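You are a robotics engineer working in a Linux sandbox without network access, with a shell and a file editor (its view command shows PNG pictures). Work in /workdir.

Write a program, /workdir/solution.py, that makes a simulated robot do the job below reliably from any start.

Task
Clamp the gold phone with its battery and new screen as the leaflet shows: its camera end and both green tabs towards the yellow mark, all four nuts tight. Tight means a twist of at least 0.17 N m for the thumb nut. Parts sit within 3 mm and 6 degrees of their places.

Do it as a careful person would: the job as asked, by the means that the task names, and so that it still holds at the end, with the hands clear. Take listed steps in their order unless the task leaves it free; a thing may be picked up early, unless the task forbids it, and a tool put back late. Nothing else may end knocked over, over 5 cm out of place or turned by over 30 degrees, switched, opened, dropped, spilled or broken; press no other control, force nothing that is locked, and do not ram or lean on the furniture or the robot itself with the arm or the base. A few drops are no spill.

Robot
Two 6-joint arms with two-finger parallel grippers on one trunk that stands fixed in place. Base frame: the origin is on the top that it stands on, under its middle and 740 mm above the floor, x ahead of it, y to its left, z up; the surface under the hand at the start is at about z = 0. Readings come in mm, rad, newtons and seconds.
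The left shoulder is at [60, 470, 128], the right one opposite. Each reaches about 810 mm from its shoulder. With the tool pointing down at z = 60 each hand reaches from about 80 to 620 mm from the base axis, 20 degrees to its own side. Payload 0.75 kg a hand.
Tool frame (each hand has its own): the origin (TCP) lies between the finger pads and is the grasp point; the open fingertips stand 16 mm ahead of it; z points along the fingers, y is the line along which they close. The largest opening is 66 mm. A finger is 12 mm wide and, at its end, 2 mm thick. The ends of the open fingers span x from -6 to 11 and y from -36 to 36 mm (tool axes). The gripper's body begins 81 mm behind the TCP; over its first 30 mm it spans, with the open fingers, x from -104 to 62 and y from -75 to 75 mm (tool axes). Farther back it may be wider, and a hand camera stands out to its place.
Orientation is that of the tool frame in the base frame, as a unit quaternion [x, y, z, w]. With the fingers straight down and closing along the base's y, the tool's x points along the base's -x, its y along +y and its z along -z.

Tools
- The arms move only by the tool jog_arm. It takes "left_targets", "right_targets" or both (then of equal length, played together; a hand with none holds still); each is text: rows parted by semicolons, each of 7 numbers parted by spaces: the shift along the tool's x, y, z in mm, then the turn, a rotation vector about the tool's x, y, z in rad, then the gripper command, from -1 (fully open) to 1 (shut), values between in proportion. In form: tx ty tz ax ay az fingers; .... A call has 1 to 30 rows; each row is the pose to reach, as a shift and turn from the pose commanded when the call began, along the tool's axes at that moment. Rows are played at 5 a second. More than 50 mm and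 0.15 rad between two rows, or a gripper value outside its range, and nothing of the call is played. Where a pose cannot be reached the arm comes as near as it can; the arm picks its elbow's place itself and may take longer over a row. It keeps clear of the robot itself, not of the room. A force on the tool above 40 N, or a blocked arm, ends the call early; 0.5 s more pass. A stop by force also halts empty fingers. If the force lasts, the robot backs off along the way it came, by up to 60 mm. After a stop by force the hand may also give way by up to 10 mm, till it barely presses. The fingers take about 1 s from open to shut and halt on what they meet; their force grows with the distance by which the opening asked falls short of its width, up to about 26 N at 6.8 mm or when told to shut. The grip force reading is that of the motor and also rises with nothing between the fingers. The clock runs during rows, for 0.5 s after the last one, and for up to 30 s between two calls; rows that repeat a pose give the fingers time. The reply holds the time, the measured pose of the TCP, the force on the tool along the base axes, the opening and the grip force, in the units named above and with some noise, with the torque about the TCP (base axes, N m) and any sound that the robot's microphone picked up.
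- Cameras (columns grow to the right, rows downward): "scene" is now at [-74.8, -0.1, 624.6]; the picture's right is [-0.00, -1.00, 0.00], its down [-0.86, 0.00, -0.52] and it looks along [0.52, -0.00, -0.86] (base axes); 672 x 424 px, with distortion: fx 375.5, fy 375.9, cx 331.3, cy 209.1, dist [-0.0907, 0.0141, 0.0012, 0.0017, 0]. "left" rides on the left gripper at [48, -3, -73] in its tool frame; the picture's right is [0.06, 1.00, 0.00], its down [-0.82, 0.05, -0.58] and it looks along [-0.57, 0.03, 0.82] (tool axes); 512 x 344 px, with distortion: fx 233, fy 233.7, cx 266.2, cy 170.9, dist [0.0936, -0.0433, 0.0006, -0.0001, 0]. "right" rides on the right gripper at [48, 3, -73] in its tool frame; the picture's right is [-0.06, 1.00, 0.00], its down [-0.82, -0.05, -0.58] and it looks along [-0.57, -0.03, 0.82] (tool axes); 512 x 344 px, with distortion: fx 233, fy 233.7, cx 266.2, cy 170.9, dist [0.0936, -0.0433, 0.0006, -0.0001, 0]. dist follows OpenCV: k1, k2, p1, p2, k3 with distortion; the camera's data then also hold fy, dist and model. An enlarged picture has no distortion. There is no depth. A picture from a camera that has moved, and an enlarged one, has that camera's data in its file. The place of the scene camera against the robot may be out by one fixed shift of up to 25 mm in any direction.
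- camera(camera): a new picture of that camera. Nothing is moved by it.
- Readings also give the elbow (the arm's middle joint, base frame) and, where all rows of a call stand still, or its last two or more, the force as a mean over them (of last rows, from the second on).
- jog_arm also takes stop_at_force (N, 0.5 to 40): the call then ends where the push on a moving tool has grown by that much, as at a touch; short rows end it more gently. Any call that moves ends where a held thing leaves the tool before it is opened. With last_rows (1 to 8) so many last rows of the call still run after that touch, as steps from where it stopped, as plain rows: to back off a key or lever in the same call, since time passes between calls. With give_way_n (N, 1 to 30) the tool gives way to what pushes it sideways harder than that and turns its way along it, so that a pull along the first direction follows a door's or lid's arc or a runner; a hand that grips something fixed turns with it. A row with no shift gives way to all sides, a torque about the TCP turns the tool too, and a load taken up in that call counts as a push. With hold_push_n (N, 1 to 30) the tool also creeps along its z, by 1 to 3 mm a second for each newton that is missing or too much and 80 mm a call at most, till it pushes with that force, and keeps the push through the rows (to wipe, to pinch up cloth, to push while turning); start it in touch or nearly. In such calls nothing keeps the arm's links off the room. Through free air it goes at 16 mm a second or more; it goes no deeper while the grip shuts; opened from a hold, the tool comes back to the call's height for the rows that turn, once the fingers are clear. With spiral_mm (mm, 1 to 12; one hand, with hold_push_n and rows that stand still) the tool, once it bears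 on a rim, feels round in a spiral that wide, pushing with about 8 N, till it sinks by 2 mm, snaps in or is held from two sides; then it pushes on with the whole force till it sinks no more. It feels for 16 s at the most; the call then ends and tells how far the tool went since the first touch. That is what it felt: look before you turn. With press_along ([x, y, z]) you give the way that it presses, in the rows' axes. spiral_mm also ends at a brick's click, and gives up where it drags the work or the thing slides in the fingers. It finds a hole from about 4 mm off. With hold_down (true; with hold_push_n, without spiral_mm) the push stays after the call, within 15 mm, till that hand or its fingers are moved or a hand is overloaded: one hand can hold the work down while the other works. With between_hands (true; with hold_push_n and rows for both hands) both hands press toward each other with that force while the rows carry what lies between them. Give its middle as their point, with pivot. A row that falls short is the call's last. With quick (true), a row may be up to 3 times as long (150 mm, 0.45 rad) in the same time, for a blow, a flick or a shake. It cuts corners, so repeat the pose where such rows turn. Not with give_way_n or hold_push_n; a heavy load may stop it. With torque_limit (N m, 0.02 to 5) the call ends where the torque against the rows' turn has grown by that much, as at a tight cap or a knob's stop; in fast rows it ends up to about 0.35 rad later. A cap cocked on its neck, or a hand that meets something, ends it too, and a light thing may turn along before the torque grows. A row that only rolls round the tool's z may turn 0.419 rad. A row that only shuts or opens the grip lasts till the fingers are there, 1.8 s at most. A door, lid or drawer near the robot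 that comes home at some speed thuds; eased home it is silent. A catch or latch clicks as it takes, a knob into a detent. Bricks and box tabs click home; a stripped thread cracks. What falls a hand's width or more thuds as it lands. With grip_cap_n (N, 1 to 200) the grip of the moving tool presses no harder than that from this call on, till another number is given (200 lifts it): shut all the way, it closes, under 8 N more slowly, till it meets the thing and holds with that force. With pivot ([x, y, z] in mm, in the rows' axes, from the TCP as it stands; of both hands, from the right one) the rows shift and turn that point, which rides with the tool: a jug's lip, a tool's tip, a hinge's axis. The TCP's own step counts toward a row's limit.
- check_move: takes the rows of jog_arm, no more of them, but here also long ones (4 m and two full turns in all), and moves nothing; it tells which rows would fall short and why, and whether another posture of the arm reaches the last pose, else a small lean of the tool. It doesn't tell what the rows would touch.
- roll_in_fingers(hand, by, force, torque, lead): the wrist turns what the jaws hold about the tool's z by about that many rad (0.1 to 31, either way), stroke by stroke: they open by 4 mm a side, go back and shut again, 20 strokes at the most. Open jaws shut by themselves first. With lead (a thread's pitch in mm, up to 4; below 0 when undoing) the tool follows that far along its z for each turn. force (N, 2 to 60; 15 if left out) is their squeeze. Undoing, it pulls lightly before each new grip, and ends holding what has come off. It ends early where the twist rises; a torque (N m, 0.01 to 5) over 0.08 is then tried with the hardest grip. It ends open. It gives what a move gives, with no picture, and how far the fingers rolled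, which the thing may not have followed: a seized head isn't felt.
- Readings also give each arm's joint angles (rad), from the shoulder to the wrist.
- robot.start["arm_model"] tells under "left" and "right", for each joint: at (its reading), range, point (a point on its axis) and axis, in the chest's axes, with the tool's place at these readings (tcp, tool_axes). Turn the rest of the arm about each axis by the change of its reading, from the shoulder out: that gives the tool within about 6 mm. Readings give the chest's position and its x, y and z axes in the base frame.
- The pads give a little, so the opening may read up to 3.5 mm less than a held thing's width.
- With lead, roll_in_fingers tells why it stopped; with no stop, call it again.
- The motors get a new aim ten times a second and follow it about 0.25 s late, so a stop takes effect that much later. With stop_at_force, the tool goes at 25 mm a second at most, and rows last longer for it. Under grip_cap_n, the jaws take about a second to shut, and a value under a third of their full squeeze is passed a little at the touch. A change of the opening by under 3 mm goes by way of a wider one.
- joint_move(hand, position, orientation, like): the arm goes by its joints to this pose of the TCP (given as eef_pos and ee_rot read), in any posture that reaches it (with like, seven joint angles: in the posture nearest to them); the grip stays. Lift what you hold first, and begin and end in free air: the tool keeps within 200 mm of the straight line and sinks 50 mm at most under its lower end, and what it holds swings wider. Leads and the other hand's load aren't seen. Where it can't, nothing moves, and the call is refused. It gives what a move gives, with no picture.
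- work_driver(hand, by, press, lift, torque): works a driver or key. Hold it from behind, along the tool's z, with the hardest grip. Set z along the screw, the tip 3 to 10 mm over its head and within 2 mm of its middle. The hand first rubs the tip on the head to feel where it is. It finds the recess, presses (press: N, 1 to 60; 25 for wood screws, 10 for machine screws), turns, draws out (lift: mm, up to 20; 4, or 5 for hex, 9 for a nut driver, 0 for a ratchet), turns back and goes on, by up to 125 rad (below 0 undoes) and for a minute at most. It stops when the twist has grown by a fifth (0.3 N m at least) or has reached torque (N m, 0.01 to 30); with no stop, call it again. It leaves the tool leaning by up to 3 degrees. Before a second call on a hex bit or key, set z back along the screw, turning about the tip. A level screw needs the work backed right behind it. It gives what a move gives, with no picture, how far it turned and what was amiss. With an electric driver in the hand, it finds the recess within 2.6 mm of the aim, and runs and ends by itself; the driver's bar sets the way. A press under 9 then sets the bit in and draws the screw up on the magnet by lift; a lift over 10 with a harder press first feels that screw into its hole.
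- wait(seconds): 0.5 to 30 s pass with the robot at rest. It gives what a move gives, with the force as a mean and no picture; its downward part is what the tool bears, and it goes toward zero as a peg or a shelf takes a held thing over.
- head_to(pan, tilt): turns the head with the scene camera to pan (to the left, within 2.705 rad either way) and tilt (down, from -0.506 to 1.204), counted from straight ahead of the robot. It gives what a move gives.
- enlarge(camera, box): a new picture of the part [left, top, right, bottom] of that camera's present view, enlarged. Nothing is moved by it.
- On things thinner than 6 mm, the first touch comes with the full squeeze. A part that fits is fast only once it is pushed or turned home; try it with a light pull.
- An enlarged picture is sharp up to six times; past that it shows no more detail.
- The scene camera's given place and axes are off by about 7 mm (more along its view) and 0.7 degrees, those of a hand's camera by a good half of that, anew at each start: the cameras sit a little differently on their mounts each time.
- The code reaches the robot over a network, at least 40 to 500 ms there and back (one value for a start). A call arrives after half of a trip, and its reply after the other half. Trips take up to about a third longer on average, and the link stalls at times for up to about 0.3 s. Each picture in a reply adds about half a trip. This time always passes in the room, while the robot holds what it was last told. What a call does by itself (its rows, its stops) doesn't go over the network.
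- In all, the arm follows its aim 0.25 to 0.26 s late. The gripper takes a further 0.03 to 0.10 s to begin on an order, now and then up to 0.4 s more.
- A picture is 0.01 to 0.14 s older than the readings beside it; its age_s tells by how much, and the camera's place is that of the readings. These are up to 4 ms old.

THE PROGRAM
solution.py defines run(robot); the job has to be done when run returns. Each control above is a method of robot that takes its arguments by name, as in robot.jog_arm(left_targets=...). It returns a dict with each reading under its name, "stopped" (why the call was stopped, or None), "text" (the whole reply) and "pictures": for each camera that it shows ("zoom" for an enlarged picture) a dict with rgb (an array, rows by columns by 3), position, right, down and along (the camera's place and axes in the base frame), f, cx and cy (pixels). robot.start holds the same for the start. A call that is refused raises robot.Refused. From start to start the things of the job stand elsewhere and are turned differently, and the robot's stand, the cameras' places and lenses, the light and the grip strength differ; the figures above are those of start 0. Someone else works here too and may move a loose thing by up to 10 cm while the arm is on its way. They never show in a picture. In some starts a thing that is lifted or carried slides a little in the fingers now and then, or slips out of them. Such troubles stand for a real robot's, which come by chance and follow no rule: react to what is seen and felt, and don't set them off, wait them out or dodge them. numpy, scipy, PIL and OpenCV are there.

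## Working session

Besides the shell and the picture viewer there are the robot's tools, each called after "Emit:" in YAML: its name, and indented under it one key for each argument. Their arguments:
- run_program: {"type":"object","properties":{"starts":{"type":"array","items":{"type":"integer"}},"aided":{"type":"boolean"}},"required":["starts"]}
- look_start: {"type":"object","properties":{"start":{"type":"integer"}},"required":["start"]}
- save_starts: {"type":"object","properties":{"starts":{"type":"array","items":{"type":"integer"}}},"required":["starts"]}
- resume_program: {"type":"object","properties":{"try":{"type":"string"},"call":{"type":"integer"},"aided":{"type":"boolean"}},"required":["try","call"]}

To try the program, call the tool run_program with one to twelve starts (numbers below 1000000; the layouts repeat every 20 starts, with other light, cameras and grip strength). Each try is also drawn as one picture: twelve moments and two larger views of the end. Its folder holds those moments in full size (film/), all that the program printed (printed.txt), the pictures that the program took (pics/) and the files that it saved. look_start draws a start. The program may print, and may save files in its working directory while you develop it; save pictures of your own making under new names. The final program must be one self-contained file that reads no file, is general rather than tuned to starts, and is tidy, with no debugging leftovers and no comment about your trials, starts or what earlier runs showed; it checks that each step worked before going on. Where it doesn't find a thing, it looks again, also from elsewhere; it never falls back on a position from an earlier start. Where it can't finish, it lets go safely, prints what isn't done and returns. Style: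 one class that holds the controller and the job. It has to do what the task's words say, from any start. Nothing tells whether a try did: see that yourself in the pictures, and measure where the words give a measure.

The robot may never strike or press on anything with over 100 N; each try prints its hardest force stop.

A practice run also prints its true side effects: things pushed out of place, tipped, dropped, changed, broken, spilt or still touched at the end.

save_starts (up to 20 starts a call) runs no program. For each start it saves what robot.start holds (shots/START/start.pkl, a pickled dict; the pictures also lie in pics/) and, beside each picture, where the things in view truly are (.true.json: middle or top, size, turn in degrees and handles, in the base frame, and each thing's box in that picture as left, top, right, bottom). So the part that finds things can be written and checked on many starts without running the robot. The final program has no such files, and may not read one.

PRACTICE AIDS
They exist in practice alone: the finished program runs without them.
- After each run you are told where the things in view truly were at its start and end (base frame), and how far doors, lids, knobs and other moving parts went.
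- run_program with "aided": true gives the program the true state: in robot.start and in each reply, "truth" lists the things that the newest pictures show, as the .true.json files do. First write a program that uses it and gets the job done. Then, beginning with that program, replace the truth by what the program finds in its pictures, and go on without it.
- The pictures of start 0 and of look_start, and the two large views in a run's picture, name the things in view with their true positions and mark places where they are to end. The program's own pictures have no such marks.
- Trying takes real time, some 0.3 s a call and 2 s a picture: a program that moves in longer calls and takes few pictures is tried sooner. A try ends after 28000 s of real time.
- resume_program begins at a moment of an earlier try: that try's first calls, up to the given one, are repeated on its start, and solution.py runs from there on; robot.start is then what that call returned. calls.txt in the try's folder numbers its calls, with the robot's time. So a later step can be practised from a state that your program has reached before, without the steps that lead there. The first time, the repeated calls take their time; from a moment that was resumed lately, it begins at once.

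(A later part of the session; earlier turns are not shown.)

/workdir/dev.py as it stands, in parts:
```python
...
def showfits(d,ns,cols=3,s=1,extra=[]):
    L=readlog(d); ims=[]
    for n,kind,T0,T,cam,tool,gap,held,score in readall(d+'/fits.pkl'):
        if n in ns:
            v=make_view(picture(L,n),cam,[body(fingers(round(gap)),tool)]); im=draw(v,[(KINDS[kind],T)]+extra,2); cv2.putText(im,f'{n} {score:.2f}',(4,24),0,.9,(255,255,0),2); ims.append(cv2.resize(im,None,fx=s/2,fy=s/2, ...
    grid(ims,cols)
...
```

```bash
cd /workdir && cat src/g_plan.py src/h_job.py src/wrap.py src/exp5.py src/keys.py sub.py
```

```text
    # ------------------------------------------------------------ planning

    def strain(self, hand, T, rise):
        """How awkward it is for the arm to come down to this tool pose from so far above it."""
        if T[2, 2] > -0.55 or abs(T[2, 1]) > 0.4:
            return np.inf
        low, q = self.angles(hand, T), self.angles(hand, raised(T, rise))
        if low is None or q is None or q[2] < 0.42:
            return np.inf
        excess = np.maximum([0.9 - q[2], 0.7 - q[4], q[4] - 1.9, abs(q[5]) - 2.4], 0)
        return excess ** 2 @ (4, 6, 10, 4) + 0.02 * abs(q[5]) + 7 * (1 + T[2, 2])

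    def crowding(self, hand, T, opening, obstacles):
        """How near the hand comes to things on its way down to this tool pose."""
        cost = 0.0
        for height, needed, wanted in ((0, 0.3, 0.3), (4, 1.5, 4.5), (14, 2, 6), (30, 2, 6)):
            for piece, more in zip(self.hand_bodies(hand, raised(T, height), opening), (0, 8)):
                room = min(piece.low[2], clearance(piece, obstacles, wanted + 2 * more))
                if room < needed + more:
                    return np.inf
                cost += 0.15 * max(wanted + 2 * more - room, 0) / (1 + more / 2)
        return cost

    def reaching(self, shape, T, obstacles, rise, slits):
        """A function that gives, for a hand and a grip, the best way to a part at this pose: its cost,
        the part's spin and the fingers' opening (slits: how much wider than the part, the best first)."""
        @lru_cache(None)
        def best(hand, index):
            grip, result = shape.grips[index], Record(cost=np.inf)
            strains = [self.strain(hand, T @ spin @ grip.pose, rise) for spin in shape.spins]
            for k, (rank, slit) in product(np.argsort(strains), enumerate(slits)):
                cost, spin, opening = strains[k] + 0.6 * rank, shape.spins[k], min(grip.width + slit, MAX_GAP)
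                if cost < result.cost - 0.05:
                    cost += self.crowding(hand, T @ spin @ grip.pose, opening, obstacles)
                    if cost < result.cost:
                        result = Record(cost=cost, spin=spin, opening=opening)
            return result
        return best

    def cheapest(self, shape, start, end):
        """The best hand and grip to take a part in one of these ways and set it down in one of those."""
        result = Record(cost=np.inf)
        for hand, (index, grip) in product(HANDS, enumerate(shape.grips)):
            if grip.cost + start(hand, index).cost < result.cost:
                cost = grip.cost + start(hand, index).cost + end(hand, index).cost
                if cost < result.cost:
                    result = Record(cost=cost, hand=hand, grip=grip, take=start(hand, index), leave=end(hand, index))
        return result

    def free_places(self, part):
        """Bare patches of table or board, with room for this part, that both hands reach."""
        shape, places, obstacles = part.shape, [], self.obstacles(part)
        things = [other for other in obstacles if other is not self.board[0]]
        for place in apply(self.origin, block(range(130, 340, 15), range(-120, 121, 20), [0])):
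            disc = place * (1, 1, 0) + prism(circle(shape.radius + 10, count=8), 60, 60)
            heights = [60 - height_above(point[None], self.board) for point in disc[::2]]
            patch = body(make_shape([post(shape.radius, 0, 30, place[:2])]))
            room = clearance(patch, things, 45)
            if np.ptp(heights) < 1 and room > 18:
                reach = max(np.linalg.norm((apply(self.origin, SHOULDER[hand]) - place)[:2]) for hand in HANDS)
                places.append((max(reach, 520) - 3 * room, place * (1, 1, 0) + UP * max(heights[0], 0)))
        chosen = []
        for _, place in sorted(places, key=lambda option: option[0]):
            if all(np.linalg.norm(place - other) > 50 for other in chosen):
                chosen.append(place)
        return chosen[:3]

    def plan(self, step):
        """The best move that brings a loose part to the step's seat or, failing that, nearer to it."""
        shape, moves = KINDS[step.kind], []
        loose = [part for part in self.parts if part.kind == step.kind and not part.step]
        starts = [self.reaching(shape, part.pose, self.obstacles(part), 25, (12, 7)) for part in loose]
        seat = self.reaching(shape, raised(self.clamp @ step.seat, step.drop), self.obstacles(), step.entry + 5, (6,))

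        def consider(move, part, penalty, goal=None, rest=None):
            move.cost, move.part, move.goal, move.rest = move.cost + penalty + part.mishaps, part, goal, rest
            moves.append(move)

        def best():
            return min(moves, key=lambda move: move.cost, default=Record(cost=np.inf))

        for part, start in zip(loose, starts):
            consider(self.cheapest(shape, start, seat), part, 0)
        for stance, (part, start), tip in product(shape.stances, zip(loose, starts), TIPS):
            upright, rise, tipped = stance[2, 2] > 0.5, stance[2, 2] - part.pose[2, 2], tip[2, 2] < 1
            penalty = 3 + 2 * tipped + (0 if upright else 12 if rise > 0.5 else 20)
            if best().cost < penalty + 0.5 or rise < (0.5 if tipped else -0.3):
                continue
            obstacles = self.obstacles(part)
            for place in self.free_places(part):
                for heading in turns(1 if shape.round and upright and not tipped else 12):
                    goal, rest = (standing(shape, place, heading @ turn @ stance) for turn in (tip, np.eye(3)))
                    move = self.cheapest(shape, start, self.reaching(shape, goal, obstacles, 25, (10,)))
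                    if upright and move.cost + penalty < best().cost:
                        move.cost += self.cheapest(shape, self.reaching(shape, rest, obstacles, 25, (12,)), seat).cost
                    consider(move, part, penalty, goal, rest)
                if best().cost < penalty + 3:
                    break
        if best().cost == np.inf:
            raise Setback(f"no {step.kind} is found within reach")
        return best()

    # ------------------------------------------------------------ handling a part

    def forget(self, part):
        self.parts = [other for other in self.parts if other is not part]

    def sight(self, hand, part, doubt, slack, axes=np.eye(3)):
        """Fit a part, which may lie so many mm from where it is thought to, to a picture from the hand."""
        shape, room = part.shape, body(part.shape, part.pose)
        view = self.look(hand, block(*zip(room.low - doubt, room.high + doubt)), part)
        scale = magnification(view, apply(part.pose, shape.middle))
        fit = fit_shape([view], shape, part.pose, (3 * scale // 2, 4, 3, 2, 2), slack, axes=axes)
        if fit.score < 0.7:
            axis = axes[:, np.argmax(slack[3:])] * max(slack[3:])
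            trials = [displaced(part.pose, np.r_[0, 0, 0, axis * k]) for k in np.linspace(-1.5, 1.5, 7)]
            found = locate(view, shape, trials, doubt * scale, max(2, scale), slack, axes=axes)
            fit = found if found.score > fit.score + 0.05 else fit
        return fit

    def sight_clamp(self, hand):
        """Locate the clamp afresh from where the hand is; that also takes up what is left of the arm's errors."""
        view = self.look(hand, but=self)
        fit = fit_shape([view], CLAMP, self.clamp, (5, 3, 2, 1.5), (1.5, 1.5, 0.7, 0.003, 0.003, 0.01))
        if fit.score < 0.4:
            raise Setback("the clamp is not where it was")
        self.move_clamp(fit.pose)

    def move_clamp(self, T):
        for part in self.parts:
            if part.step:
                part.pose = T @ inverse(self.clamp) @ part.pose
        self.clamp = T

    def check_grip(self, hand, width):
        if not -4.5 < self.reading[f"{hand}_finger_gap"] - width < 2.5:
            raise Setback("the fingers do not hold the part as they should")

    def check_hold(self, hand):
        """See how the part sits in the fingers now."""
        hold, tool = self.hold, self.tool(hand)
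        self.check_grip(hand, hold.width)
        hold.part.pose = tool @ hold.pose
        fit = self.sight(hand, hold.part, 8, (2, 0.7, 2, 0.02, 0.15, 0.02), tool[:3, :3])
        if fit.score < 0.35:
            raise Setback("the part in the fingers can't be made out")
        hold.part.pose, hold.pose = fit.pose, inverse(tool) @ fit.pose

    def pick(self, move):
        """Look at the part from above and take it; False if what is seen calls for a new plan."""
        hand, part, grip = move.hand, move.part, move.take.spin @ move.grip.pose
        planned, self.opening[hand] = part.pose @ grip, move.take.opening
        self.travel(hand, self.near(hand, raised(planned, HOVER)))
        fit = self.sight(hand, part, 14, (8, 8, 1.5 if part.shape.radius < 30 else 5, 0.08, 0.08, 0.1))
        if fit.score < 0.45:
            self.forget(part)
            raise Setback(f"the {part.kind} is not where it was")
        part.pose, target = fit.pose, fit.pose @ grip
        cost = self.strain(hand, target, 25) + self.crowding(hand, target, move.take.opening, self.obstacles(part))
        if cost > move.take.cost + 2:
            return False
        self.glide(hand, self.near(hand, raised(target, 25)), raised(target, 5), step=12, rest=False)
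        self.settle(hand, target, 1.3, 0.8)
        self.set_fingers(hand, 0, grip_cap_n=part.shape.force)
        self.hold = Record(hand=hand, part=part, width=move.grip.width, source=part.pose,
                           pose=inverse(self.tool(hand)) @ part.pose)
        self.hold.pose[1, 3] -= apply(self.hold.pose @ grip, PAD)[1]
        self.check_grip(hand, move.grip.width)
        self.glide(hand, raised(target, 25), step=10, rest=False)
        return True

    def carry(self, hand, goal, height):
        """Bring the held part over its goal and see how it sits in the fingers."""
        self.travel(hand, self.near(hand, raised(goal @ inverse(self.hold.pose), height)))
        self.check_hold(hand)

    def release(self, hand, opening):
        part, tool = self.hold.part, self.tool(hand)
        part.pose, self.hold = tool @ self.hold.pose, None
        self.set_fingers(hand, opening)
        self.trim = np.zeros(3)
        self.glide(hand, self.near(hand, raised(tool, HOVER)), step=12)

    def set_down(self, hand, goal, opening):
        self.carry(hand, goal, 25)
        target = goal @ inverse(self.hold.pose)
        self.glide(hand, raised(target, 5), step=10, rest=False)
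        self.glide(hand, raised(target, -0.7), step=3)
        self.release(hand, opening)

    def sink(self, hand, target, height):
        """Lower the tool to this height over the target; False if something holds it up."""
        self.glide(hand, raised(target, height), step=3)
        return self.miss(hand, target)[2] < height + 2.3

    def insert(self, hand, step, spin):
        """Feed the held part into its seat; each time that it catches, draw back and aim a little aside."""
        seat = self.clamp @ step.seat @ spin
        for aside in SEEK:
            target = pose(aside) @ seat @ inverse(self.hold.pose)
            self.settle(hand, raised(target, step.entry + 2.5), 0.5, 1.0, 4)
            first = max(step.entry - 5, step.drop - 1)
            free = self.sink(hand, target, first)
            self.check_hold(hand)
            slant = (apply(self.hold.part.pose, self.hold.part.shape.points)
                     - apply(seat, self.hold.part.shape.points))[:, 2].max()
            if free and slant < first + 3:
                for height in np.linspace(first, step.drop - 1, int(np.ceil((first - step.drop + 1) / 9)) + 1)[1:]:
                    if not self.sink(hand, target, height):
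                        break
                if self.miss(hand, target)[2] < step.drop + 4:
                    return
            self.glide(hand, raised(target, step.entry + 4), step=6, rest=False)
        raise Setback(f"the {step.kind} does not go in")

    def seat(self, move, step):
        hand, part, spin = move.hand, move.part, move.leave.spin
        self.carry(hand, self.clamp @ step.seat @ spin, step.entry + 14)
        self.sight_clamp(hand)
        self.insert(hand, step, spin)
        self.release(hand, move.leave.opening)
        seat = part.pose = self.clamp @ step.seat @ spin
        fit = self.sight(hand, part, 6, (2, 2, 2, 0.05, 0.05, 0.06))
        part.pose, off = fit.pose, deviation(seat, fit.pose)
        if fit.score < 0.35 or np.hypot(*off[:2]) > 2.5 or off[2] > 2.5 or np.linalg.norm(off[3:]) > 0.08:
            raise Setback(f"the {step.kind} does not sit as it should")
        part.step = step

    # ------------------------------------------------------------ the job

    def get_ready(self):
        for hand in HANDS:
            self.park(hand)
        for pan, tilt in ((0, 0.95), (0.15, 0.9), (-0.15, 1.0)):
            self.call("head_to", pan=pan, tilt=tilt)
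            if self.find_clamp() and self.find_furniture():
                break
        else:
            raise Setback("the clamp is not found")
        self.survey()
        for hand in HANDS:
            if not self.calibrate(hand):
                raise Setback(f"the {hand} hand's camera does not make out the clamp")

    def recover(self):
        """Put back what is held, then take a new look at the table."""
        if self.hold:
            hand, part = self.hold.hand, self.hold.part
            if self.reading[f"{hand}_finger_gap"] > 5:
                self.set_down(hand, self.hold.source, self.hold.width + 10)
                part.mishaps += 1
            else:
                self.hold = None
                self.forget(part)
        self.survey()

    def advance(self, step):
        """Make one move towards a step's end."""
        move = self.plan(step)
        if not self.pick(move):
            return
        if move.goal is None:
            self.seat(move, step)
        else:
            self.set_down(move.hand, move.goal @ move.leave.spin, move.leave.opening)
            move.part.pose = move.rest

    def carry_out(self, step):
        for _ in range(12):
            try:
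                self.advance(step)
            except Setback as setback:
                print(f"Trying again: {setback}.")
                self.recover()
            if any(part.step is step for part in self.parts):
                return
        raise Setback(f"the {step.kind} could not be placed")

    def run(self):
        try:
            self.get_ready()
            for step in STEPS:
                self.carry_out(step)
        except Setback as setback:
            print(f"Not done: {setback}.")


def run(robot):
    ClampJob(robot).run()


# ======== dev wrapper
import pickle, time, traceback, base64, zlib
np.set_printoptions(precision=2, suppress=True, linewidth=250)
T00=time.time(); import os
DEV=open('dev.txt','w')
class Logged:
    def __init__(s, robot):
        s.r=robot; s.start=robot.start; s.Refused=robot.Refused; s.f=open('log.pkl','wb'); s.n=0; s.put(('start',{},robot.start))
    def put(s,e):
        r={k:v for k,v in e[2].items() if k!='pictures'}; r['pictures']={k:{a:b for a,b in p.items() if a!='rgb'} for k,p in e[2].get('pictures',{}).items()}
        pickle.dump((e[0],e[1],r),s.f); s.f.flush()
    def __getattr__(s,name):
        def f(**k):
            try: r=getattr(s.r,name)(**k)
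            except s.Refused as e:
                s.n+=1; s.put((name,k,{'refused':str(e)})); note(None,'REFUSED',name,e); raise
            s.n+=1; s.put((name,k,r))
            if r.get('stopped'): note(None,'STOPPED',s.n,r['stopped'])
            return r
        return f
def note(j,*a):
    print(*([f"[{j.robot.n} {j.reading['time_s']:.0f}s {(time.time()-T00)/60:.1f}m]"] if j else []),*[round(float(x),2) if isinstance(x,(float,np.floating)) else x for x in a],file=DEV,flush=True)
def dv(a,b,axes=np.eye(3)): d=deviation(a,b,axes); return np.r_[d[:3],np.degrees(d[3:])].round(1)
def after(name,fn,before=lambda *a,**k:None):
    old=getattr(ClampJob,name)
    def new(j,*a,**k):
        b=before(j,*a,**k)
        try: r=old(j,*a,**k)
        except Setback as e:
            if not getattr(e,'told',0): e.told=1; note(j,'SETBACK in',name,e)
            raise
        fn(j,b,r,*a,**k); return r
    setattr(ClampJob,name,new)
def dump(j):
    d={k:v for k,v in vars(j).items() if k not in('robot','reading','scene','chart','parts','hold','furniture','board')}
    d['parts']=[dict(vars(p),shape=None,step=[s is p.step for s in STEPS].index(True) if p.step else None) for p in j.parts]
    d['hold']=j.hold and dict(vars(j.hold),part=[p is j.hold.part for p in j.parts].index(True))
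    d['scene']={k:v for k,v in vars(j.scene).items() if k in('camera','size','centre','focal','distortion')}; d['furniture']=j.furniture[:1]; d['board']=j.board
    return d
def restore(j,d):
    d=dict(d); d['parts']=[Record(**dict(p,shape=KINDS[p['kind']],step=None if p['step'] is None else STEPS[p['step']])) for p in d['parts']]
    d['hold']=d['hold'] and Record(**dict(d['hold'],part=d['parts'][d['hold']['part']])); d['scene']=Record(**d['scene'])
    d['furniture']=d['furniture']+[body(s,d['origin']) for s in TRUNK]; vars(j).update(d)
STATES=open('states.pkl','wb'); FITS=open('fits.pkl','wb')
def keep(j,*a): pickle.dump((j.robot.n,dump(j)),STATES); STATES.flush()
def lean(T): return round(float(np.degrees(np.arccos(-T[2,2]))))
def fitnote(j,T0,fit,hand,part,doubt,slack,axes=np.eye(3)):
    note(j,'  sight',part.kind,'score',fit.score,'n',round(fit.count),dv(T0,fit.pose,axes)); pickle.dump((j.robot.n,part.kind,T0,fit.pose,j.tool(hand)@j.mount[hand],j.tool(hand),j.reading[hand+'_finger_gap'],bool(j.hold),fit.score),FITS); FITS.flush()
after('plan',lambda j,b,m,step:note(j,'PLAN',[s is step for s in STEPS].index(True),step.kind,m.hand,'cost',m.cost,'at',apply(inverse(j.origin),m.part.pose[:3,3]).round(),'tilt',180-lean(m.part.pose),'lean',lean(m.part.pose@m.take.spin@m.grip.pose),lean(m.grip.pose),'seat' if m.goal is None else apply(inverse(j.origin),m.goal[:3,3]).round()),keep)
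after('sight',fitnote,lambda j,h,p,*a,**k:p.pose)
after('sight_clamp',lambda j,b,r,h:note(j,'  clamp',dv(np.eye(4),j.clamp)))
after('settle',lambda j,b,r,h,T,*a:note(j,'  settle',r,j.robot.n-b,'miss',j.miss(h,T),'trim',j.trim),lambda j,*a:j.robot.n)
after('sink',lambda j,b,r,h,T,z:note(j,'  sink',r,z,'miss',j.miss(h,raised(T,z)),'F',j.reading[h+'_wrist_force']))
after('set_fingers',lambda j,b,r,h,o,**k:note(j,'  fingers',o,'gap',j.reading[h+'_finger_gap'],'force',j.reading[h+'_gripper_force']))
after('survey',lambda j,b,r:note(j,'SURVEY',len(j.parts)))
after('calibrate',lambda j,b,r,h:note(j,'CAL',h,r,len(j.sightings),np.degrees(j.offsets[h]),dv(CAMERA_MOUNT[h],j.mount[h]),inverse(j.origin)[:3,3]))
for _n in ('pick','seat','set_down','insert','advance','recover'): after(_n,lambda *a,**k:None)
def run(robot):
    j=ClampJob(Logged(robot))
    try: main(j)
    except Exception: note(j,traceback.format_exc()); print('CRASH',traceback.format_exc()[-300:])
    note(j,'END'); keep(j)
def main(j): j.run()
def steps(j,ss,tries=3):
    for step in ss:
        for _ in range(tries):
            try:
                for _ in range(4):
                    j.advance(step)
                    if any(p.step is step for p in j.parts): break
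            except Setback as e: j.recover()
            if any(p.step is step for p in j.parts): break
def said(j): note(j,'   TEXT',[l for l in j.reading['text'].split('\n') if not l.startswith(('left_','right_','chest','head','time'))])
def nut_test(j):
    step=STEPS[16]; K=KINDS['thumb nut']; K.grips=[g for g in K.grips if g.pose[2,2]<-.99]
    while True:
        m=j.plan(step)
        if not j.pick(m): continue
        if m.goal is None: break
        j.set_down(m.hand,m.goal@m.leave.spin,m.leave.opening); m.part.pose=m.rest
    h=m.hand; j.carry(h,j.clamp@step.seat@m.leave.spin,step.entry+14); j.sight_clamp(h)
    target=j.clamp@step.seat@m.leave.spin@inverse(j.hold.pose)
    for k in range(2):
        j.settle(h,raised(target,step.entry+2.5),.5,1,4); j.sink(h,target,step.entry-4); j.check_hold(h); note(j,'NUT',m.part.pose[:3,3],m.part.pose[:3,2])
    for by in (6,12,31):
        j.call('roll_in_fingers',hand=h,by=by,lead=1.0,force=15,torque=0.25); said(j); j.hold=None
        f=j.sight(h,m.part,8,(1,1,5,.05,.05,.1)); m.part.pose=f.pose; note(j,'NUT',f.pose[:3,3],f.pose[:3,2],'tool',j.tool(h)[:3,3],j.joints(h),j.reading[h+'_finger_gap'])
def main(j):
    note(j,os.getcwd(),j.reading['right_eef_pos']); k=KEYS.get(tuple(j.reading['right_eef_pos']),0)
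    j.get_ready()
    if k==0: steps(j,STEPS[:10],2)
    if k==7: steps(j,STEPS[10:16],2)
    if k==5: nut_test(j)
KEYS={(349.4, -37.7, 216.8): 0, (285.5, -30.7, 240.4): 1, (327.1, -130.9, 219.1): 2, (349.3, -39.7, 217.3): 3, (287.2, 6.4, 216.7): 4, (394.5, -468.9, 201.8): 5, (339.6, -91.5, 217.8): 6, (287.0, 1.8, 216.8): 7, (329.3, -126.3, 264.4): 8, (345.5, -62.2, 217.6): 9, (284.4, -39.8, 262.4): 10, (286.9, -15.4, 217.0): 11, (342.3, -79.4, 218.0): 12, (346.5, -58.3, 216.9): 13, (320.5, -145.7, 218.9): 14, (344.2, -67.4, 217.5): 15, (349.2, -45.0, 217.0): 16, (395.1, -469.8, 202.3): 17, (394.6, -470.2, 202.0): 18, (328.1, -128.1, 218.6): 19}
def sub(f,*pairs):
    f='/workdir/src/'+f; s=open(f).read()
    for a,b in zip(pairs[::2],pairs[1::2]):
        assert a in s,(f,a); s=s.replace(a,b)
    open(f,'w').write(s)
def between(f,a,b,new):
    f='/workdir/src/'+f; s=open(f).read(); i=s.index(a); k=s.index(b,i) if b else len(s); open(f,'w').write(s[:i]+new+s[k:])
```

```bash
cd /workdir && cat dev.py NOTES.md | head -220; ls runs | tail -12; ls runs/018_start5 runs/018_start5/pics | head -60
```

```text
import sys, json, glob, pickle
from PIL import Image
import os,time
os.system('cat /workdir/src/[a-h]_*.py > /workdir/tmp/final.py')
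exec(compile(open('/workdir/tmp/final.py').read(),'/workdir/tmp/final.py','exec'))
np.set_printoptions(precision=2,suppress=True,linewidth=200)
def loadpic(f):
    p=json.load(open(f[:-4]+'.json')); p['rgb']=np.array(Image.open(f).convert('RGB')); return p
def load(f):
    p=loadpic(f); return make_view(p,stated_pose(p))
def draw(v,items,s=1,reach=2,crop=None):
    im=cv2.resize(v.rgb.clip(0,255).astype(np.uint8),None,fx=s,fy=s,interpolation=cv2.INTER_CUBIC)
    for shape,T in items:
        E=visible_edges(v,shape,T)
        if len(E)==0: continue
        tg,n,w=match_edges(v,E,T,reach); px=project(v,apply(T,E[:,:3])); r=((tg-px)*n).sum(1)
        for p,ri,wi in zip(px,r,w): cv2.circle(im,tuple(int(round(x)) for x in (p+.5)*s-.5),1 if s>1 else 0,(0,255,0) if abs(ri)<1 and wi>.3 else (255,0,0),-1)
    return im
def grid(ims,cols,out='tmp/a.png'):
    h=max(i.shape[0] for i in ims); w=max(i.shape[1] for i in ims); rows=(len(ims)+cols-1)//cols
    m=np.zeros((h*rows,w*cols,3),np.uint8)
    for k,i in enumerate(ims): m[k//cols*h:k//cols*h+i.shape[0],k%cols*w:k%cols*w+i.shape[1]]=i
    Image.fromarray(m).save(out)
def geofit(maker,G,data,keys,reaches=(5,4,3,2.5,2,2)):
    from scipy.spatial import cKDTree
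    G=dict(G)
    for reach in reaches:
        A=np.eye(len(keys))*1.0; B=np.zeros(len(keys))
        for d in data:
            kw=d[3] if len(d)>3 else {}
            sh=maker(**G,**kw); shp=[maker(**dict(G,**{k:G[k]+1e-3}),**kw) for k in keys]
            v=d[0]; T=d[1]=fit_shape([v],sh,d[1],(reach,reach),d[2]).pose
            E=visible_edges(v,sh,T); tg,n,w=match_edges(v,E,T,reach); px=project(v,apply(T,E[:,:3])); r=((tg-px)*n).sum(1); W=w/(1+(r/(.4*reach))**2)**2
            Jg=[]
            for s in shp:
                E2=visible_edges(v,s,T); dd,i=cKDTree(E2[:,:6]).query(E[:,:6])
                Jg.append(np.where(dd<.01,((project(v,apply(T,E2[i,:3]))-px)*n).sum(1)*1e3,0))
            Jg=np.array(Jg).T
            J=np.stack([((project(v,apply(displaced(T,u*1e-3),E[:,:3]))-px)*n).sum(1)*1e3 for u in np.eye(6)],1)
            Jg=Jg-J@np.linalg.solve((J.T*W)@J+np.diag(1/np.square(d[2])),(J.T*W)@Jg)
            A+=(Jg.T*W)@Jg; B+=(Jg.T*W)@r
        for k,dx in zip(keys,np.linalg.solve(A,B)): G[k]+=dx
    print({k:round(float(G[k]),2) for k in keys})
    return G

def readlog(d):
    L=[]; f=open(d+'/log.pkl','rb')
    while True:
        try: L.append(pickle.load(f))
        except EOFError: break
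    fs=[x for x in sorted(glob.glob(d+'/pics/*.png'),key=lambda x:int(x.split('/')[-1].split('_')[0])) if not x.split('/')[-1].startswith('000_')]; k=0
    for n,a,r in L:
        for c,p in r.get('pictures',{}).items():
            if n=='start': p['file']=d+f'/pics/000_{c}.png'
            elif k<len(fs): p['file']=fs[k]; k+=1
    return L
def withrgb(r):
    r=dict(r); r['pictures']={c:dict(p,rgb=np.array(Image.open(p['file']).convert('RGB'))) for c,p in r.get('pictures',{}).items()}; return r
class EndOfLog(BaseException): pass
class Replay:
    class Refused(Exception): pass
    def __init__(s,d): s.L=readlog(d); s.start=withrgb(s.L[0][2]); s.n=0
    def __getattr__(s,name):
        def f(**k):
            s.n+=1
            if s.n>=len(s.L) or s.L[s.n][0]!=name: raise EndOfLog(s.n,name)
            if 'refused' in s.L[s.n][2]: raise s.Refused(s.L[s.n][2]['refused'])
            return withrgb(s.L[s.n][2])
        return f
def readall(f):
    f=open(f,'rb'); L=[]
    while True:
        try: L.append(pickle.load(f))
        except EOFError: return L
def picture(L,n): return list(withrgb(L[n][2])['pictures'].values())[0]
def showfits(d,ns,cols=3,s=1,extra=[]):
    L=readlog(d); ims=[]
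    for n,kind,T0,T,cam,tool,gap,held,score in readall(d+'/fits.pkl'):
        if n in ns:
            v=make_view(picture(L,n),cam,[body(fingers(round(gap)),tool)]); im=draw(v,[(KINDS[kind],T)]+extra,2); cv2.putText(im,f'{n} {score:.2f}',(4,24),0,.9,(255,255,0),2); ims.append(cv2.resize(im,None,fx=s/2,fy=s/2,interpolation=cv2.INTER_AREA))
    grid(ims,cols)
def startkey(n): return tuple(pickle.load(open(f'shots/{n}/start.pkl','rb'))['right_eef_pos'])
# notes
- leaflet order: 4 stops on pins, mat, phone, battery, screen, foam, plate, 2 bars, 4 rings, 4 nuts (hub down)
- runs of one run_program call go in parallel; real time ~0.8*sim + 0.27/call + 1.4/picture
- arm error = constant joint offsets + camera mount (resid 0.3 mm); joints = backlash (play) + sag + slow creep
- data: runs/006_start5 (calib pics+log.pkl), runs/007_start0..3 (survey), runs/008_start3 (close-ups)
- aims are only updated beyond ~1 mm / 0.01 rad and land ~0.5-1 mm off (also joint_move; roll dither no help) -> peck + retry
010_start10
011_start10
012_start10
013_start10
014_start10
015_start0
016_start0
016_start2
017_start2
018_start0
018_start5
018_start7
runs/018_start5:
calls.txt
dev.txt
film
film.png
fits.pkl
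log.pkl
pics
printed.txt
solution.py
states.pkl

runs/018_start5/pics:
000_left.json
000_left.png
000_right.json
000_right.png
000_scene.json
000_scene.png
004_scene.json
004_scene.png
005_zoom.json
005_zoom.png
006_scene.json
006_scene.png
007_zoom.json
007_zoom.png
008_zoom.json
008_zoom.png
009_zoom.json
009_zoom.png
010_zoom.json
010_zoom.png
011_zoom.json
011_zoom.png
012_zoom.json
012_zoom.png
013_zoom.json
013_zoom.png
015_zoom.json
015_zoom.png
016_zoom.json
016_zoom.png
017_zoom.json
017_zoom.png
018_zoom.json
018_zoom.png
019_zoom.json
019_zoom.png
020_zoom.json
020_zoom.png
021_zoom.json
021_zoom.png
022_zoom.json
022_zoom.png
024_zoom.json
024_zoom.png
025_zoom.json
025_zoom.png
026_zoom.json
```

```bash
cd /workdir && grep -n -A60 'PLAN' runs/018_start5/dev.txt | cut -c1-700 | tail -50; tail -25 runs/018_start5/calls.txt | cut -c1-200; echo; cut -c1-170 runs/018_start7/dev.txt | grep -v 'settle\|fingers' | tail -70
```

```text
5:[57 114s 2.8m] PLAN 16 thumb nut left cost 0.0 at [259.  81.  10.] tilt 0 lean 0 0 seat
6-[61 129s 3.0m]   sight thumb nut score 0.76 n 52 [ 1.6 -0.1 -0.8  1.1 -0.6 -0. ]
7-[63 134s 3.1m]   settle True 1 miss [-0.11  0.9  -0.16] trim [0. 0. 0.]
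8-[64 135s 3.1m]   fingers 0 gap 24.1 force 18.8
9-[67 143s 3.3m]   sight thumb nut score 0.63 n 44 [-0.1  0.2  0.2  0.  -0.5  0. ]
10-[68 143s 3.4m]   clamp [-0.2 -0.  -0.1 -0.1  0.  -0. ]
11-[71 150s 3.5m]   settle True 3 miss [0.21 0.2  0.58] trim [0.79 0.38 1.18]
12-[72 152s 3.6m]   sink True 6.1 miss [0.3  0.11 0.3 ] F [3.6, -4.4, -0.8]
13-[73 152s 3.6m]   sight thumb nut score 0.74 n 52 [ 0.2 -0.1  0.1 -0.3  0.6 -0. ]
14-[73 152s 3.6m] NUT [-51.92 -30.05  78.88] [0.   0.01 1.  ]
15-[77 162s 3.9m]   settle True 4 miss [0.06 0.21 1.44] trim [0.43 0.32 2.45]
16-[78 164s 3.9m]   sink True 6.1 miss [0.2  0.65 1.69] F [-1.8, 2.6, -1.7]
17-[79 164s 3.9m]   sight thumb nut score 0.76 n 53 [-0.   0.   0.  -0.  -0.2 -0. ]
18-[79 164s 3.9m] NUT [-52.04 -29.47  80.26] [0.01 0.   1.  ]
19-[80 192s 4.7m]    TEXT ['fingers rolled: 6.004', 'strokes: 4']
20-[81 192s 4.8m]   sight thumb nut score 0.8 n 57 [ 0.2 -0.3 -1.9  0.3 -0.3 -0. ]
21-[81 192s 4.8m] NUT [-51.89 -29.8   78.38] [-0. -0.  1.] tool [-50.9  -28.34  97.3 ] [ 1.01  0.61  1.1   0.06  1.45 -1.88] 38.2
22-[82 259s 6.0m]    TEXT ['fingers rolled: 0.75', 'strokes: 4']
23-[83 259s 6.0m]   sight thumb nut score 0.74 n 53 [-0.1  0.2 -0.5 -0.4  0.3  0. ]
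24-[83 259s 6.0m] NUT [-52.01 -29.65  77.91] [0.01 0.   1.  ] tool [-55.52 -31.88  76.81] [ 1.03  0.64  1.12  0.04  1.42 -3.06] 65.9
25-STOPPED 84 the grip shut on nothing
26-[84 307s 6.9m]    TEXT ['fingers rolled: 0.0', 'strokes: 0', 'stopped: the grip shut on nothing']
27-[85 307s 6.9m]   sight thumb nut score 0.86 n 48 [-0.1 -0.1 -0.1 -0.1 -0.2  0. ]
28-[85 307s 6.9m] NUT [-52.15 -29.79  77.79] [0.   0.01 1.  ] tool [-52.44 -29.88  59.08] [ 1.02  0.66  1.14  0.06  1.39 -3.06] 13.7
29-[85 307s 6.9m] END
61 129.2 s enlarge
62 131.7 s jog_arm
63 133.5 s jog_arm
64 135.1 s jog_arm
65 136.6 s jog_arm
66 142.6 s jog_arm
67 142.8 s enlarge
68 143.3 s camera
69 145.6 s jog_arm
70 147.9 s jog_arm
71 150.4 s jog_arm
72 152.3 s jog_arm
73 152.5 s enlarge
74 154.6 s jog_arm
75 156.9 s jog_arm
76 159.2 s jog_arm
77 161.7 s jog_arm
78 163.7 s jog_arm
79 163.8 s enlarge
80 192.2 s roll_in_fingers
81 192.4 s enlarge
82 259.1 s roll_in_fingers
83 259.3 s enlarge
84 307.4 s roll_in_fingers
85 307.7 s camera

[155 304s 7.4m] SURVEY 20
[155 304s 7.4m] PLAN 12 buffer ring left cost 0.08 at [462.  72.   9.] tilt 0 lean 0 0 seat
[158 315s 7.6m]   sight buffer ring score 0.77 n 46 [ 1.4 -0.1 -0.2 -0.   0.7  0. ]
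[167 335s 8.1m]   sight buffer ring score 0.69 n 48 [ 0.2  0.   0.4 -0.1 -4.8 -0. ]
[168 335s 8.1m]   clamp [-0.3 -0.1 -0.3  0.1  0.1 -0. ]
[173 346s 8.4m]   sink True 15.1 miss [ 0.24  0.7  -0.72] F [-0.1, -0.8, -0.6]
[174 346s 8.4m]   sight buffer ring score 0.66 n 46 [ 0.3  0.  -0.3 -0.1  1.  -0. ]
[175 348s 8.5m]   sink True 7.05 miss [ 0.13 -0.04 -1.59] F [3.2, -6.7, 0.9]
[176 349s 8.5m]   sink False -1.0 miss [-0.01 -0.29  2.75] F [3.5, -5.0, 4.7]
[179 352s 8.6m]   sight buffer ring score 0.82 n 47 [ 0.1  0.2  1.8  0.1  0.3 -0. ]
[179 352s 8.6m] PLAN 13 buffer ring right cost 0.93 at [ 317. -391.    0.] tilt 0 lean 15 15 seat
[182 359s 8.8m]   sight buffer ring score 0.89 n 54 [-0.8 -0.   0.7 -0.2 -1.8 -0. ]
[189 375s 9.1m]   sight buffer ring score 0.67 n 30 [ -1.4   0.1  -0.4   0.1 -10.3   0. ]
[190 375s 9.1m]   clamp [ 0.   0.7 -0.1  0.1  0.1  0. ]
[193 381s 9.3m]   sink False 15.1 miss [0.35 0.39 6.44] F [-1.4, -4.5, 2.4]
[194 381s 9.3m]   sight buffer ring score 0.54 n 24 [ 0.   0.1 -0.   0.   0.7  0. ]
[200 393s 9.6m]   sink False 15.1 miss [1.33 1.67 6.37] F [1.0, 2.8, 4.7]
[201 393s 9.7m]   sight buffer ring score 0.68 n 30 [ 0.4  0.  -0.4  0.   0.4  0. ]
[206 402s 9.9m]   sink False 15.1 miss [0.51 0.78 6.22] F [-2.1, -3.5, 2.5]
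[207 402s 9.9m]   sight buffer ring score 0.74 n 33 [ 0.2 -0.   0.   0.   1.5  0. ]
[213 413s 10.2m]   sink False 15.1 miss [-0.    0.43  5.99] F [-1.0, -0.2, 3.0]
[214 413s 10.3m]   sight buffer ring score 0.69 n 30 [ 0.1 -0.  -0.1  0.   0.3  0. ]
[220 424s 10.6m]   sink False 15.1 miss [1.53 0.66 6.07] F [2.2, 4.9, 6.6]
[221 424s 10.6m]   sight buffer ring score 0.68 n 30 [-0.   0.   0.1  0.  -0.   0. ]
[226 434s 10.9m]   sink True 15.1 miss [0.95 0.82 0.98] F [2.0, 2.5, 1.0]
[227 434s 10.9m]   sight buffer ring score 0.68 n 30 [ 0.1 -0.  -0.   0.   0.4  0. ]
[228 436s 10.9m]   sink True 7.05 miss [1.6  0.91 1.32] F [-0.4, -0.3, 0.2]
[229 438s 11.0m]   sink False -1.0 miss [1.46 1.19 3.14] F [1.5, 2.5, 3.6]
[232 441s 11.1m]   sight buffer ring score 0.91 n 38 [0.4 0.2 4.6 0.  0.9 5.1]
[232 441s 11.1m] SETBACK in seat the buffer ring does not sit as it should
[236 451s 11.2m] SURVEY 20
[236 451s 11.3m] PLAN 13 buffer ring left cost 1.14 at [419.  23.  67.] tilt 1 lean 14 15 seat
[238 459s 11.4m]   sight buffer ring score 0.85 n 52 [-0.5  0.9 -3.   0.2 -0.9 -5.5]
[245 472s 11.6m]   sight buffer ring score 0.66 n 46 [-0.1  0.1  0.7  0.1 -0.6 -0. ]
[246 472s 11.7m]   clamp [-0.   0.1  0.1  0.1  0.1  0.1]
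[251 483s 11.9m]   sink False 15.1 miss [ 0.57 -0.22  4.09] F [-2.0, 3.0, -0.8]
[252 483s 11.9m]   sight buffer ring score 0.66 n 45 [-0.1  0.   0.2  0.   0.3 -0. ]
[258 494s 12.2m]   sink True 15.1 miss [-0.02 -0.21  0.72] F [1.4, -2.2, 0.4]
[259 494s 12.2m]   sight buffer ring score 0.65 n 44 [-0.1  0.   0.1 -0.1 -0.2  0. ]
[260 496s 12.2m]   sink False 7.05 miss [-0.63  1.16  2.38] F [-3.7, 3.6, -1.0]
[266 508s 12.5m]   sink True 15.1 miss [-0.93  0.81  2.08] F [-4.9, 4.1, -1.8]
[267 508s 12.5m]   sight buffer ring score 0.64 n 43 [ 0.1 -0.  -0.  -0.   0.6  0. ]
[268 510s 12.6m]   sink True 7.05 miss [-0.61 -0.32  0.63] F [-1.9, 0.1, -1.3]
[269 512s 12.7m]   sink True -1.0 miss [ 0.13 -0.78 -0.03] F [5.0, -6.5, 2.6]
[272 515s 12.7m]   sight buffer ring score 0.87 n 39 [ 1.2 -0.2  0.8 -0.8 -0.4  0. ]
[272 515s 12.8m] PLAN 14 buffer ring left cost 1.05 at [205. 170.   1.] tilt 0 lean 0 0 seat
[274 520s 12.8m]   sight buffer ring score 0.77 n 56 [-0.2  0.1  0.9 -0.1 -0.2 -0. ]
[281 534s 13.1m]   sight buffer ring score 0.7 n 42 [-1.   0.1  0.3 -0.  -5.8 -0. ]
[282 534s 13.1m]   clamp [ 0.5 -0.1 -0.   0.   0.1 -0. ]
[287 545s 13.3m]   sink True 15.1 miss [-0.82  0.25 -0.84] F [0.7, 0.7, -1.3]
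[288 545s 13.3m]   sight buffer ring score 0.72 n 44 [ 0.3  0.  -0.1  0.   1.7  0. ]
[289 547s 13.4m]   sink True 7.05 miss [-0.2   0.6  -2.63] F [1.5, -0.5, -1.5]
[290 549s 13.4m]   sink True -1.0 miss [-0.46 -0.03  1.74] F [-5.4, 5.2, -1.7]
[293 552s 13.5m]   sight buffer ring score 0.82 n 47 [-0.1 -0.2  1.3  0.4 -0.7 -0. ]
[293 552s 13.5m] PLAN 15 buffer ring right cost 2.52 at [ 558. -196.    0.] tilt 0 lean 30 30 seat
[297 562s 13.6m]   sight buffer ring score 0.91 n 47 [-0.9 -0.8  0.6  0.2 -0.1 -0. ]
[303 574s 13.9m]   sight buffer ring score 0.75 n 38 [ 2.9  0.2  1.1  0.1 11.6  0. ]
[304 574s 13.9m]   clamp [0.7 0.5 0.3 0.1 0.  0.1]
[306 579s 14.0m]   sight buffer ring score 0.74 n 37 [-0.2 -0.   0.2  0.  -0.1  0. ]
[313 593s 14.2m] SURVEY 20
[313 593s 14.3m] PLAN 15 buffer ring right cost 3.25 at [ 559. -197.    2.] tilt 1 lean 30 30 seat
[316 601s 14.4m]   sight buffer ring score 0.91 n 48 [-1.  -2.  -0.  -0.1 -0.   5.7]
[322 613s 14.6m]   sight buffer ring score 0.69 n 36 [0.4 0.2 0.1 0.1 2.1 0.1]
[323 613s 14.6m]   clamp [-0.3 -0.5 -0.   0.1  0.1  0.1]
[326 620s 14.8m]   sink True 15.1 miss [0.59 0.13 0.17] F [0.5, 1.2, 0.1]
[327 620s 14.8m]   sight buffer ring score 0.77 n 39 [-0.2  0.   0.6  0.  -0.   0. ]
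[328 622s 14.8m]   sink True 7.05 miss [ 0.41 -0.23  0.23] F [-0.4, -0.3, 0.1]
[329 624s 14.9m]   sink False -1.0 miss [0.27 0.83 3.34] F [1.4, 2.1, 1.5]
[332 627s 15.1m]   sight buffer ring score 0.65 n 25 [ 0.2  0.5  0.5 -0.2  0.1 -0. ]
[332 627s 15.1m] END
```

View /workdir/start0/pics/000_scene.png

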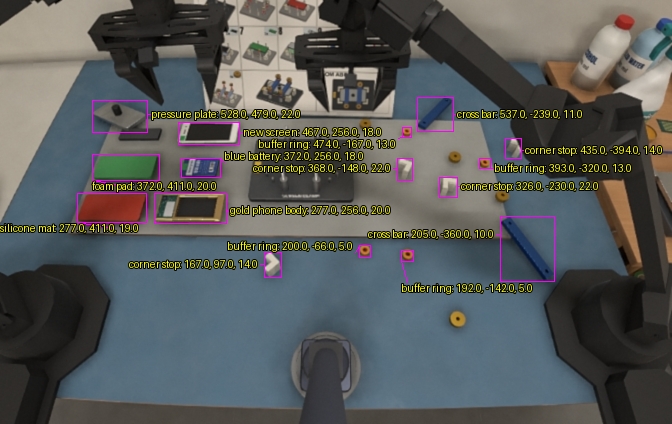

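```bash
cd /workdir && cut -c1-170 runs/018_start7/dev.txt | grep -v 'settle\|fingers' | head -62; cat > tmp/x.py <<'E'
exec(open('/workdir/dev.py').read())
showfits('runs/018_start5',[67,73,79,81,83,85],3,1)
E
python3 tmp/x.py
```

```text
[0 0s 0.0m] /workdir/runs/018_start7 [287.0, 1.8, 216.8]
[26 4s 0.9m] SURVEY 20
[41 59s 1.7m] CAL left True 8 [ 0.    0.17 -0.11  1.06  2.7   0.22] [ 6.5 -3.7  0.1 -0.3  0.1 -0.6] [360.41  47.94   0.36]
[58 106s 2.7m] CAL right True 16 [ 0.16 -0.14  0.32  0.13  0.64 -1.48] [ 1.1  1.1 -2.3  0.3 -0.2 -0.4] [366.03  51.96   0.16]
[58 106s 2.7m] PLAN 10 cross bar right cost 0.47 at [ 238. -107.   12.] tilt 3 lean 13 15 seat
[61 117s 2.9m]   sight cross bar score 0.89 n 79 [ 1.8  0.  -2.1  1.  -1.1  1.3]
[70 137s 3.3m]   sight cross bar score 0.77 n 68 [-0.8  0.1  2.   0.  -1.9  0.2]
[71 137s 3.4m] SETBACK in sight_clamp the clamp is not where it was
[73 143s 3.5m]   sight cross bar score 0.82 n 73 [-0.1 -0.1  0.1  0.1  0.1  0.2]
[80 155s 3.8m] SURVEY 20
[80 155s 3.8m] PLAN 10 cross bar right cost 0.69 at [ 480. -121.    9.] tilt 0 lean 15 15 seat
[82 162s 3.9m]   sight cross bar score 0.72 n 75 [-10.8  21.   -1.4   0.1  -0.9  -0.6]
[82 162s 3.9m] PLAN 10 cross bar right cost 0.98 at [ 469. -100.    8.] tilt 1 lean 1 0 seat
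[84 165s 4.0m]   sight cross bar score 0.85 n 72 [ 0.6  7.   0.   0.   0.7 -0.2]
[94 186s 4.4m]   sight cross bar score 0.81 n 54 [-0.9  0.   0.6 -0.1 -0.  -0.1]
[95 186s 4.4m]   clamp [ 0.9  1.7  0.7  0.1 -0.  -0.2]
[100 201s 4.8m]   sink False 25.1 miss [-1.49 -5.64  3.95] F [-4.5, -7.1, -2.1]
[101 201s 4.9m]   sight cross bar score 0.81 n 54 [-0.3  0.1 -0.1  0.   1.5  0.2]
[107 216s 5.3m]   sink True 25.1 miss [ 1.09 -0.78  1.16] F [0.5, 1.0, 0.5]
[108 216s 5.3m]   sight cross bar score 0.8 n 54 [-0.2 -0.  -0.8  0.   1.8  0. ]
[109 218s 5.4m]   sink True 16.4 miss [ 1.81  0.03 -1.72] F [1.8, 1.3, 1.5]
[110 220s 5.5m]   sink True 7.7 miss [ 2.26  0.49 -2.  ] F [-5.1, -7.5, -1.3]
[111 222s 5.6m]   sink True -1.0 miss [ 2.18  0.27 -0.57] F [-7.3, -12.5, -0.2]
[114 226s 5.7m]   sight cross bar score 0.75 n 44 [-0.  -0.3  0.   0.2 -1.   0.4]
[114 226s 5.7m] PLAN 11 cross bar left cost 2.08 at [ 239. -108.    8.] tilt 1 lean 16 15 seat
[119 240s 5.9m]   sight cross bar score 0.8 n 72 [-0.3 -1.6  0.1  0.1 -0.4  0.1]
[127 257s 6.3m]   sight cross bar score 0.72 n 71 [ 0.1  0.1 -0.5  0.1  0.4  0.2]
[128 257s 6.4m]   clamp [ 0.3  0.2  0.1  0.   0.  -0. ]
[132 266s 6.5m]   sink True 25.1 miss [-0.42  0.48  1.63] F [0.4, -0.7, -1.2]
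[133 266s 6.6m]   sight cross bar score 0.78 n 77 [-0.4  0.1  0.6  0.1 -0.2  0.1]
[134 268s 6.6m]   sink True 16.4 miss [-0.63  0.57  0.46] F [-1.2, 2.5, -2.2]
[135 270s 6.7m]   sink True 7.7 miss [-0.16 -0.24  0.99] F [0.4, -0.6, -1.0]
[136 272s 6.7m]   sink True -1.0 miss [0.4  0.11 1.51] F [3.0, -3.9, 0.0]
[139 275s 6.8m]   sight cross bar score 0.88 n 68 [ 0.3  0.   0.7 -0.   0.4  0.2]
[139 275s 6.9m] PLAN 12 buffer ring left cost 0.02 at [205. 170.   0.] tilt 0 lean 0 0 seat
[141 281s 6.9m]   sight buffer ring score 0.73 n 53 [-0.3  0.1  1.2  0.1  0.3 -0. ]
[146 290s 7.1m] SETBACK in seat there is no free way
[148 292s 7.1m]   sight buffer ring score 0.71 n 40 [-0.4  0.1 -0.3 -0.2 -4.7 -0. ]
[155 304s 7.4m] SURVEY 20
[155 304s 7.4m] PLAN 12 buffer ring left cost 0.08 at [462.  72.   9.] tilt 0 lean 0 0 seat
[158 315s 7.6m]   sight buffer ring score 0.77 n 46 [ 1.4 -0.1 -0.2 -0.   0.7  0. ]
[167 335s 8.1m]   sight buffer ring score 0.69 n 48 [ 0.2  0.   0.4 -0.1 -4.8 -0. ]
[168 335s 8.1m]   clamp [-0.3 -0.1 -0.3  0.1  0.1 -0. ]
[173 346s 8.4m]   sink True 15.1 miss [ 0.24  0.7  -0.72] F [-0.1, -0.8, -0.6]
[174 346s 8.4m]   sight buffer ring score 0.66 n 46 [ 0.3  0.  -0.3 -0.1  1.  -0. ]
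[175 348s 8.5m]   sink True 7.05 miss [ 0.13 -0.04 -1.59] F [3.2, -6.7, 0.9]
[176 349s 8.5m]   sink False -1.0 miss [-0.01 -0.29  2.75] F [3.5, -5.0, 4.7]
[179 352s 8.6m]   sight buffer ring score 0.82 n 47 [ 0.1  0.2  1.8  0.1  0.3 -0. ]
[179 352s 8.6m] PLAN 13 buffer ring right cost 0.93 at [ 317. -391.    0.] tilt 0 lean 15 15 seat
[182 359s 8.8m]   sight buffer ring score 0.89 n 54 [-0.8 -0.   0.7 -0.2 -1.8 -0. ]
[189 375s 9.1m]   sight buffer ring score 0.67 n 30 [ -1.4   0.1  -0.4   0.1 -10.3   0. ]
[190 375s 9.1m]   clamp [ 0.   0.7 -0.1  0.1  0.1  0. ]
[193 381s 9.3m]   sink False 15.1 miss [0.35 0.39 6.44] F [-1.4, -4.5, 2.4]
[194 381s 9.3m]   sight buffer ring score 0.54 n 24 [ 0.   0.1 -0.   0.   0.7  0. ]
[200 393s 9.6m]   sink False 15.1 miss [1.33 1.67 6.37] F [1.0, 2.8, 4.7]
[201 393s 9.7m]   sight buffer ring score 0.68 n 30 [ 0.4  0.  -0.4  0.   0.4  0. ]
[206 402s 9.9m]   sink False 15.1 miss [0.51 0.78 6.22] F [-2.1, -3.5, 2.5]
[207 402s 9.9m]   sight buffer ring score 0.74 n 33 [ 0.2 -0.   0.   0.   1.5  0. ]
[213 413s 10.2m]   sink False 15.1 miss [-0.    0.43  5.99] F [-1.0, -0.2, 3.0]
[214 413s 10.3m]   sight buffer ring score 0.69 n 30 [ 0.1 -0.  -0.1  0.   0.3  0. ]
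[220 424s 10.6m]   sink False 15.1 miss [1.53 0.66 6.07] F [2.2, 4.9, 6.6]
[221 424s 10.6m]   sight buffer ring score 0.68 n 30 [-0.   0.   0.1  0.  -0.   0. ]
```

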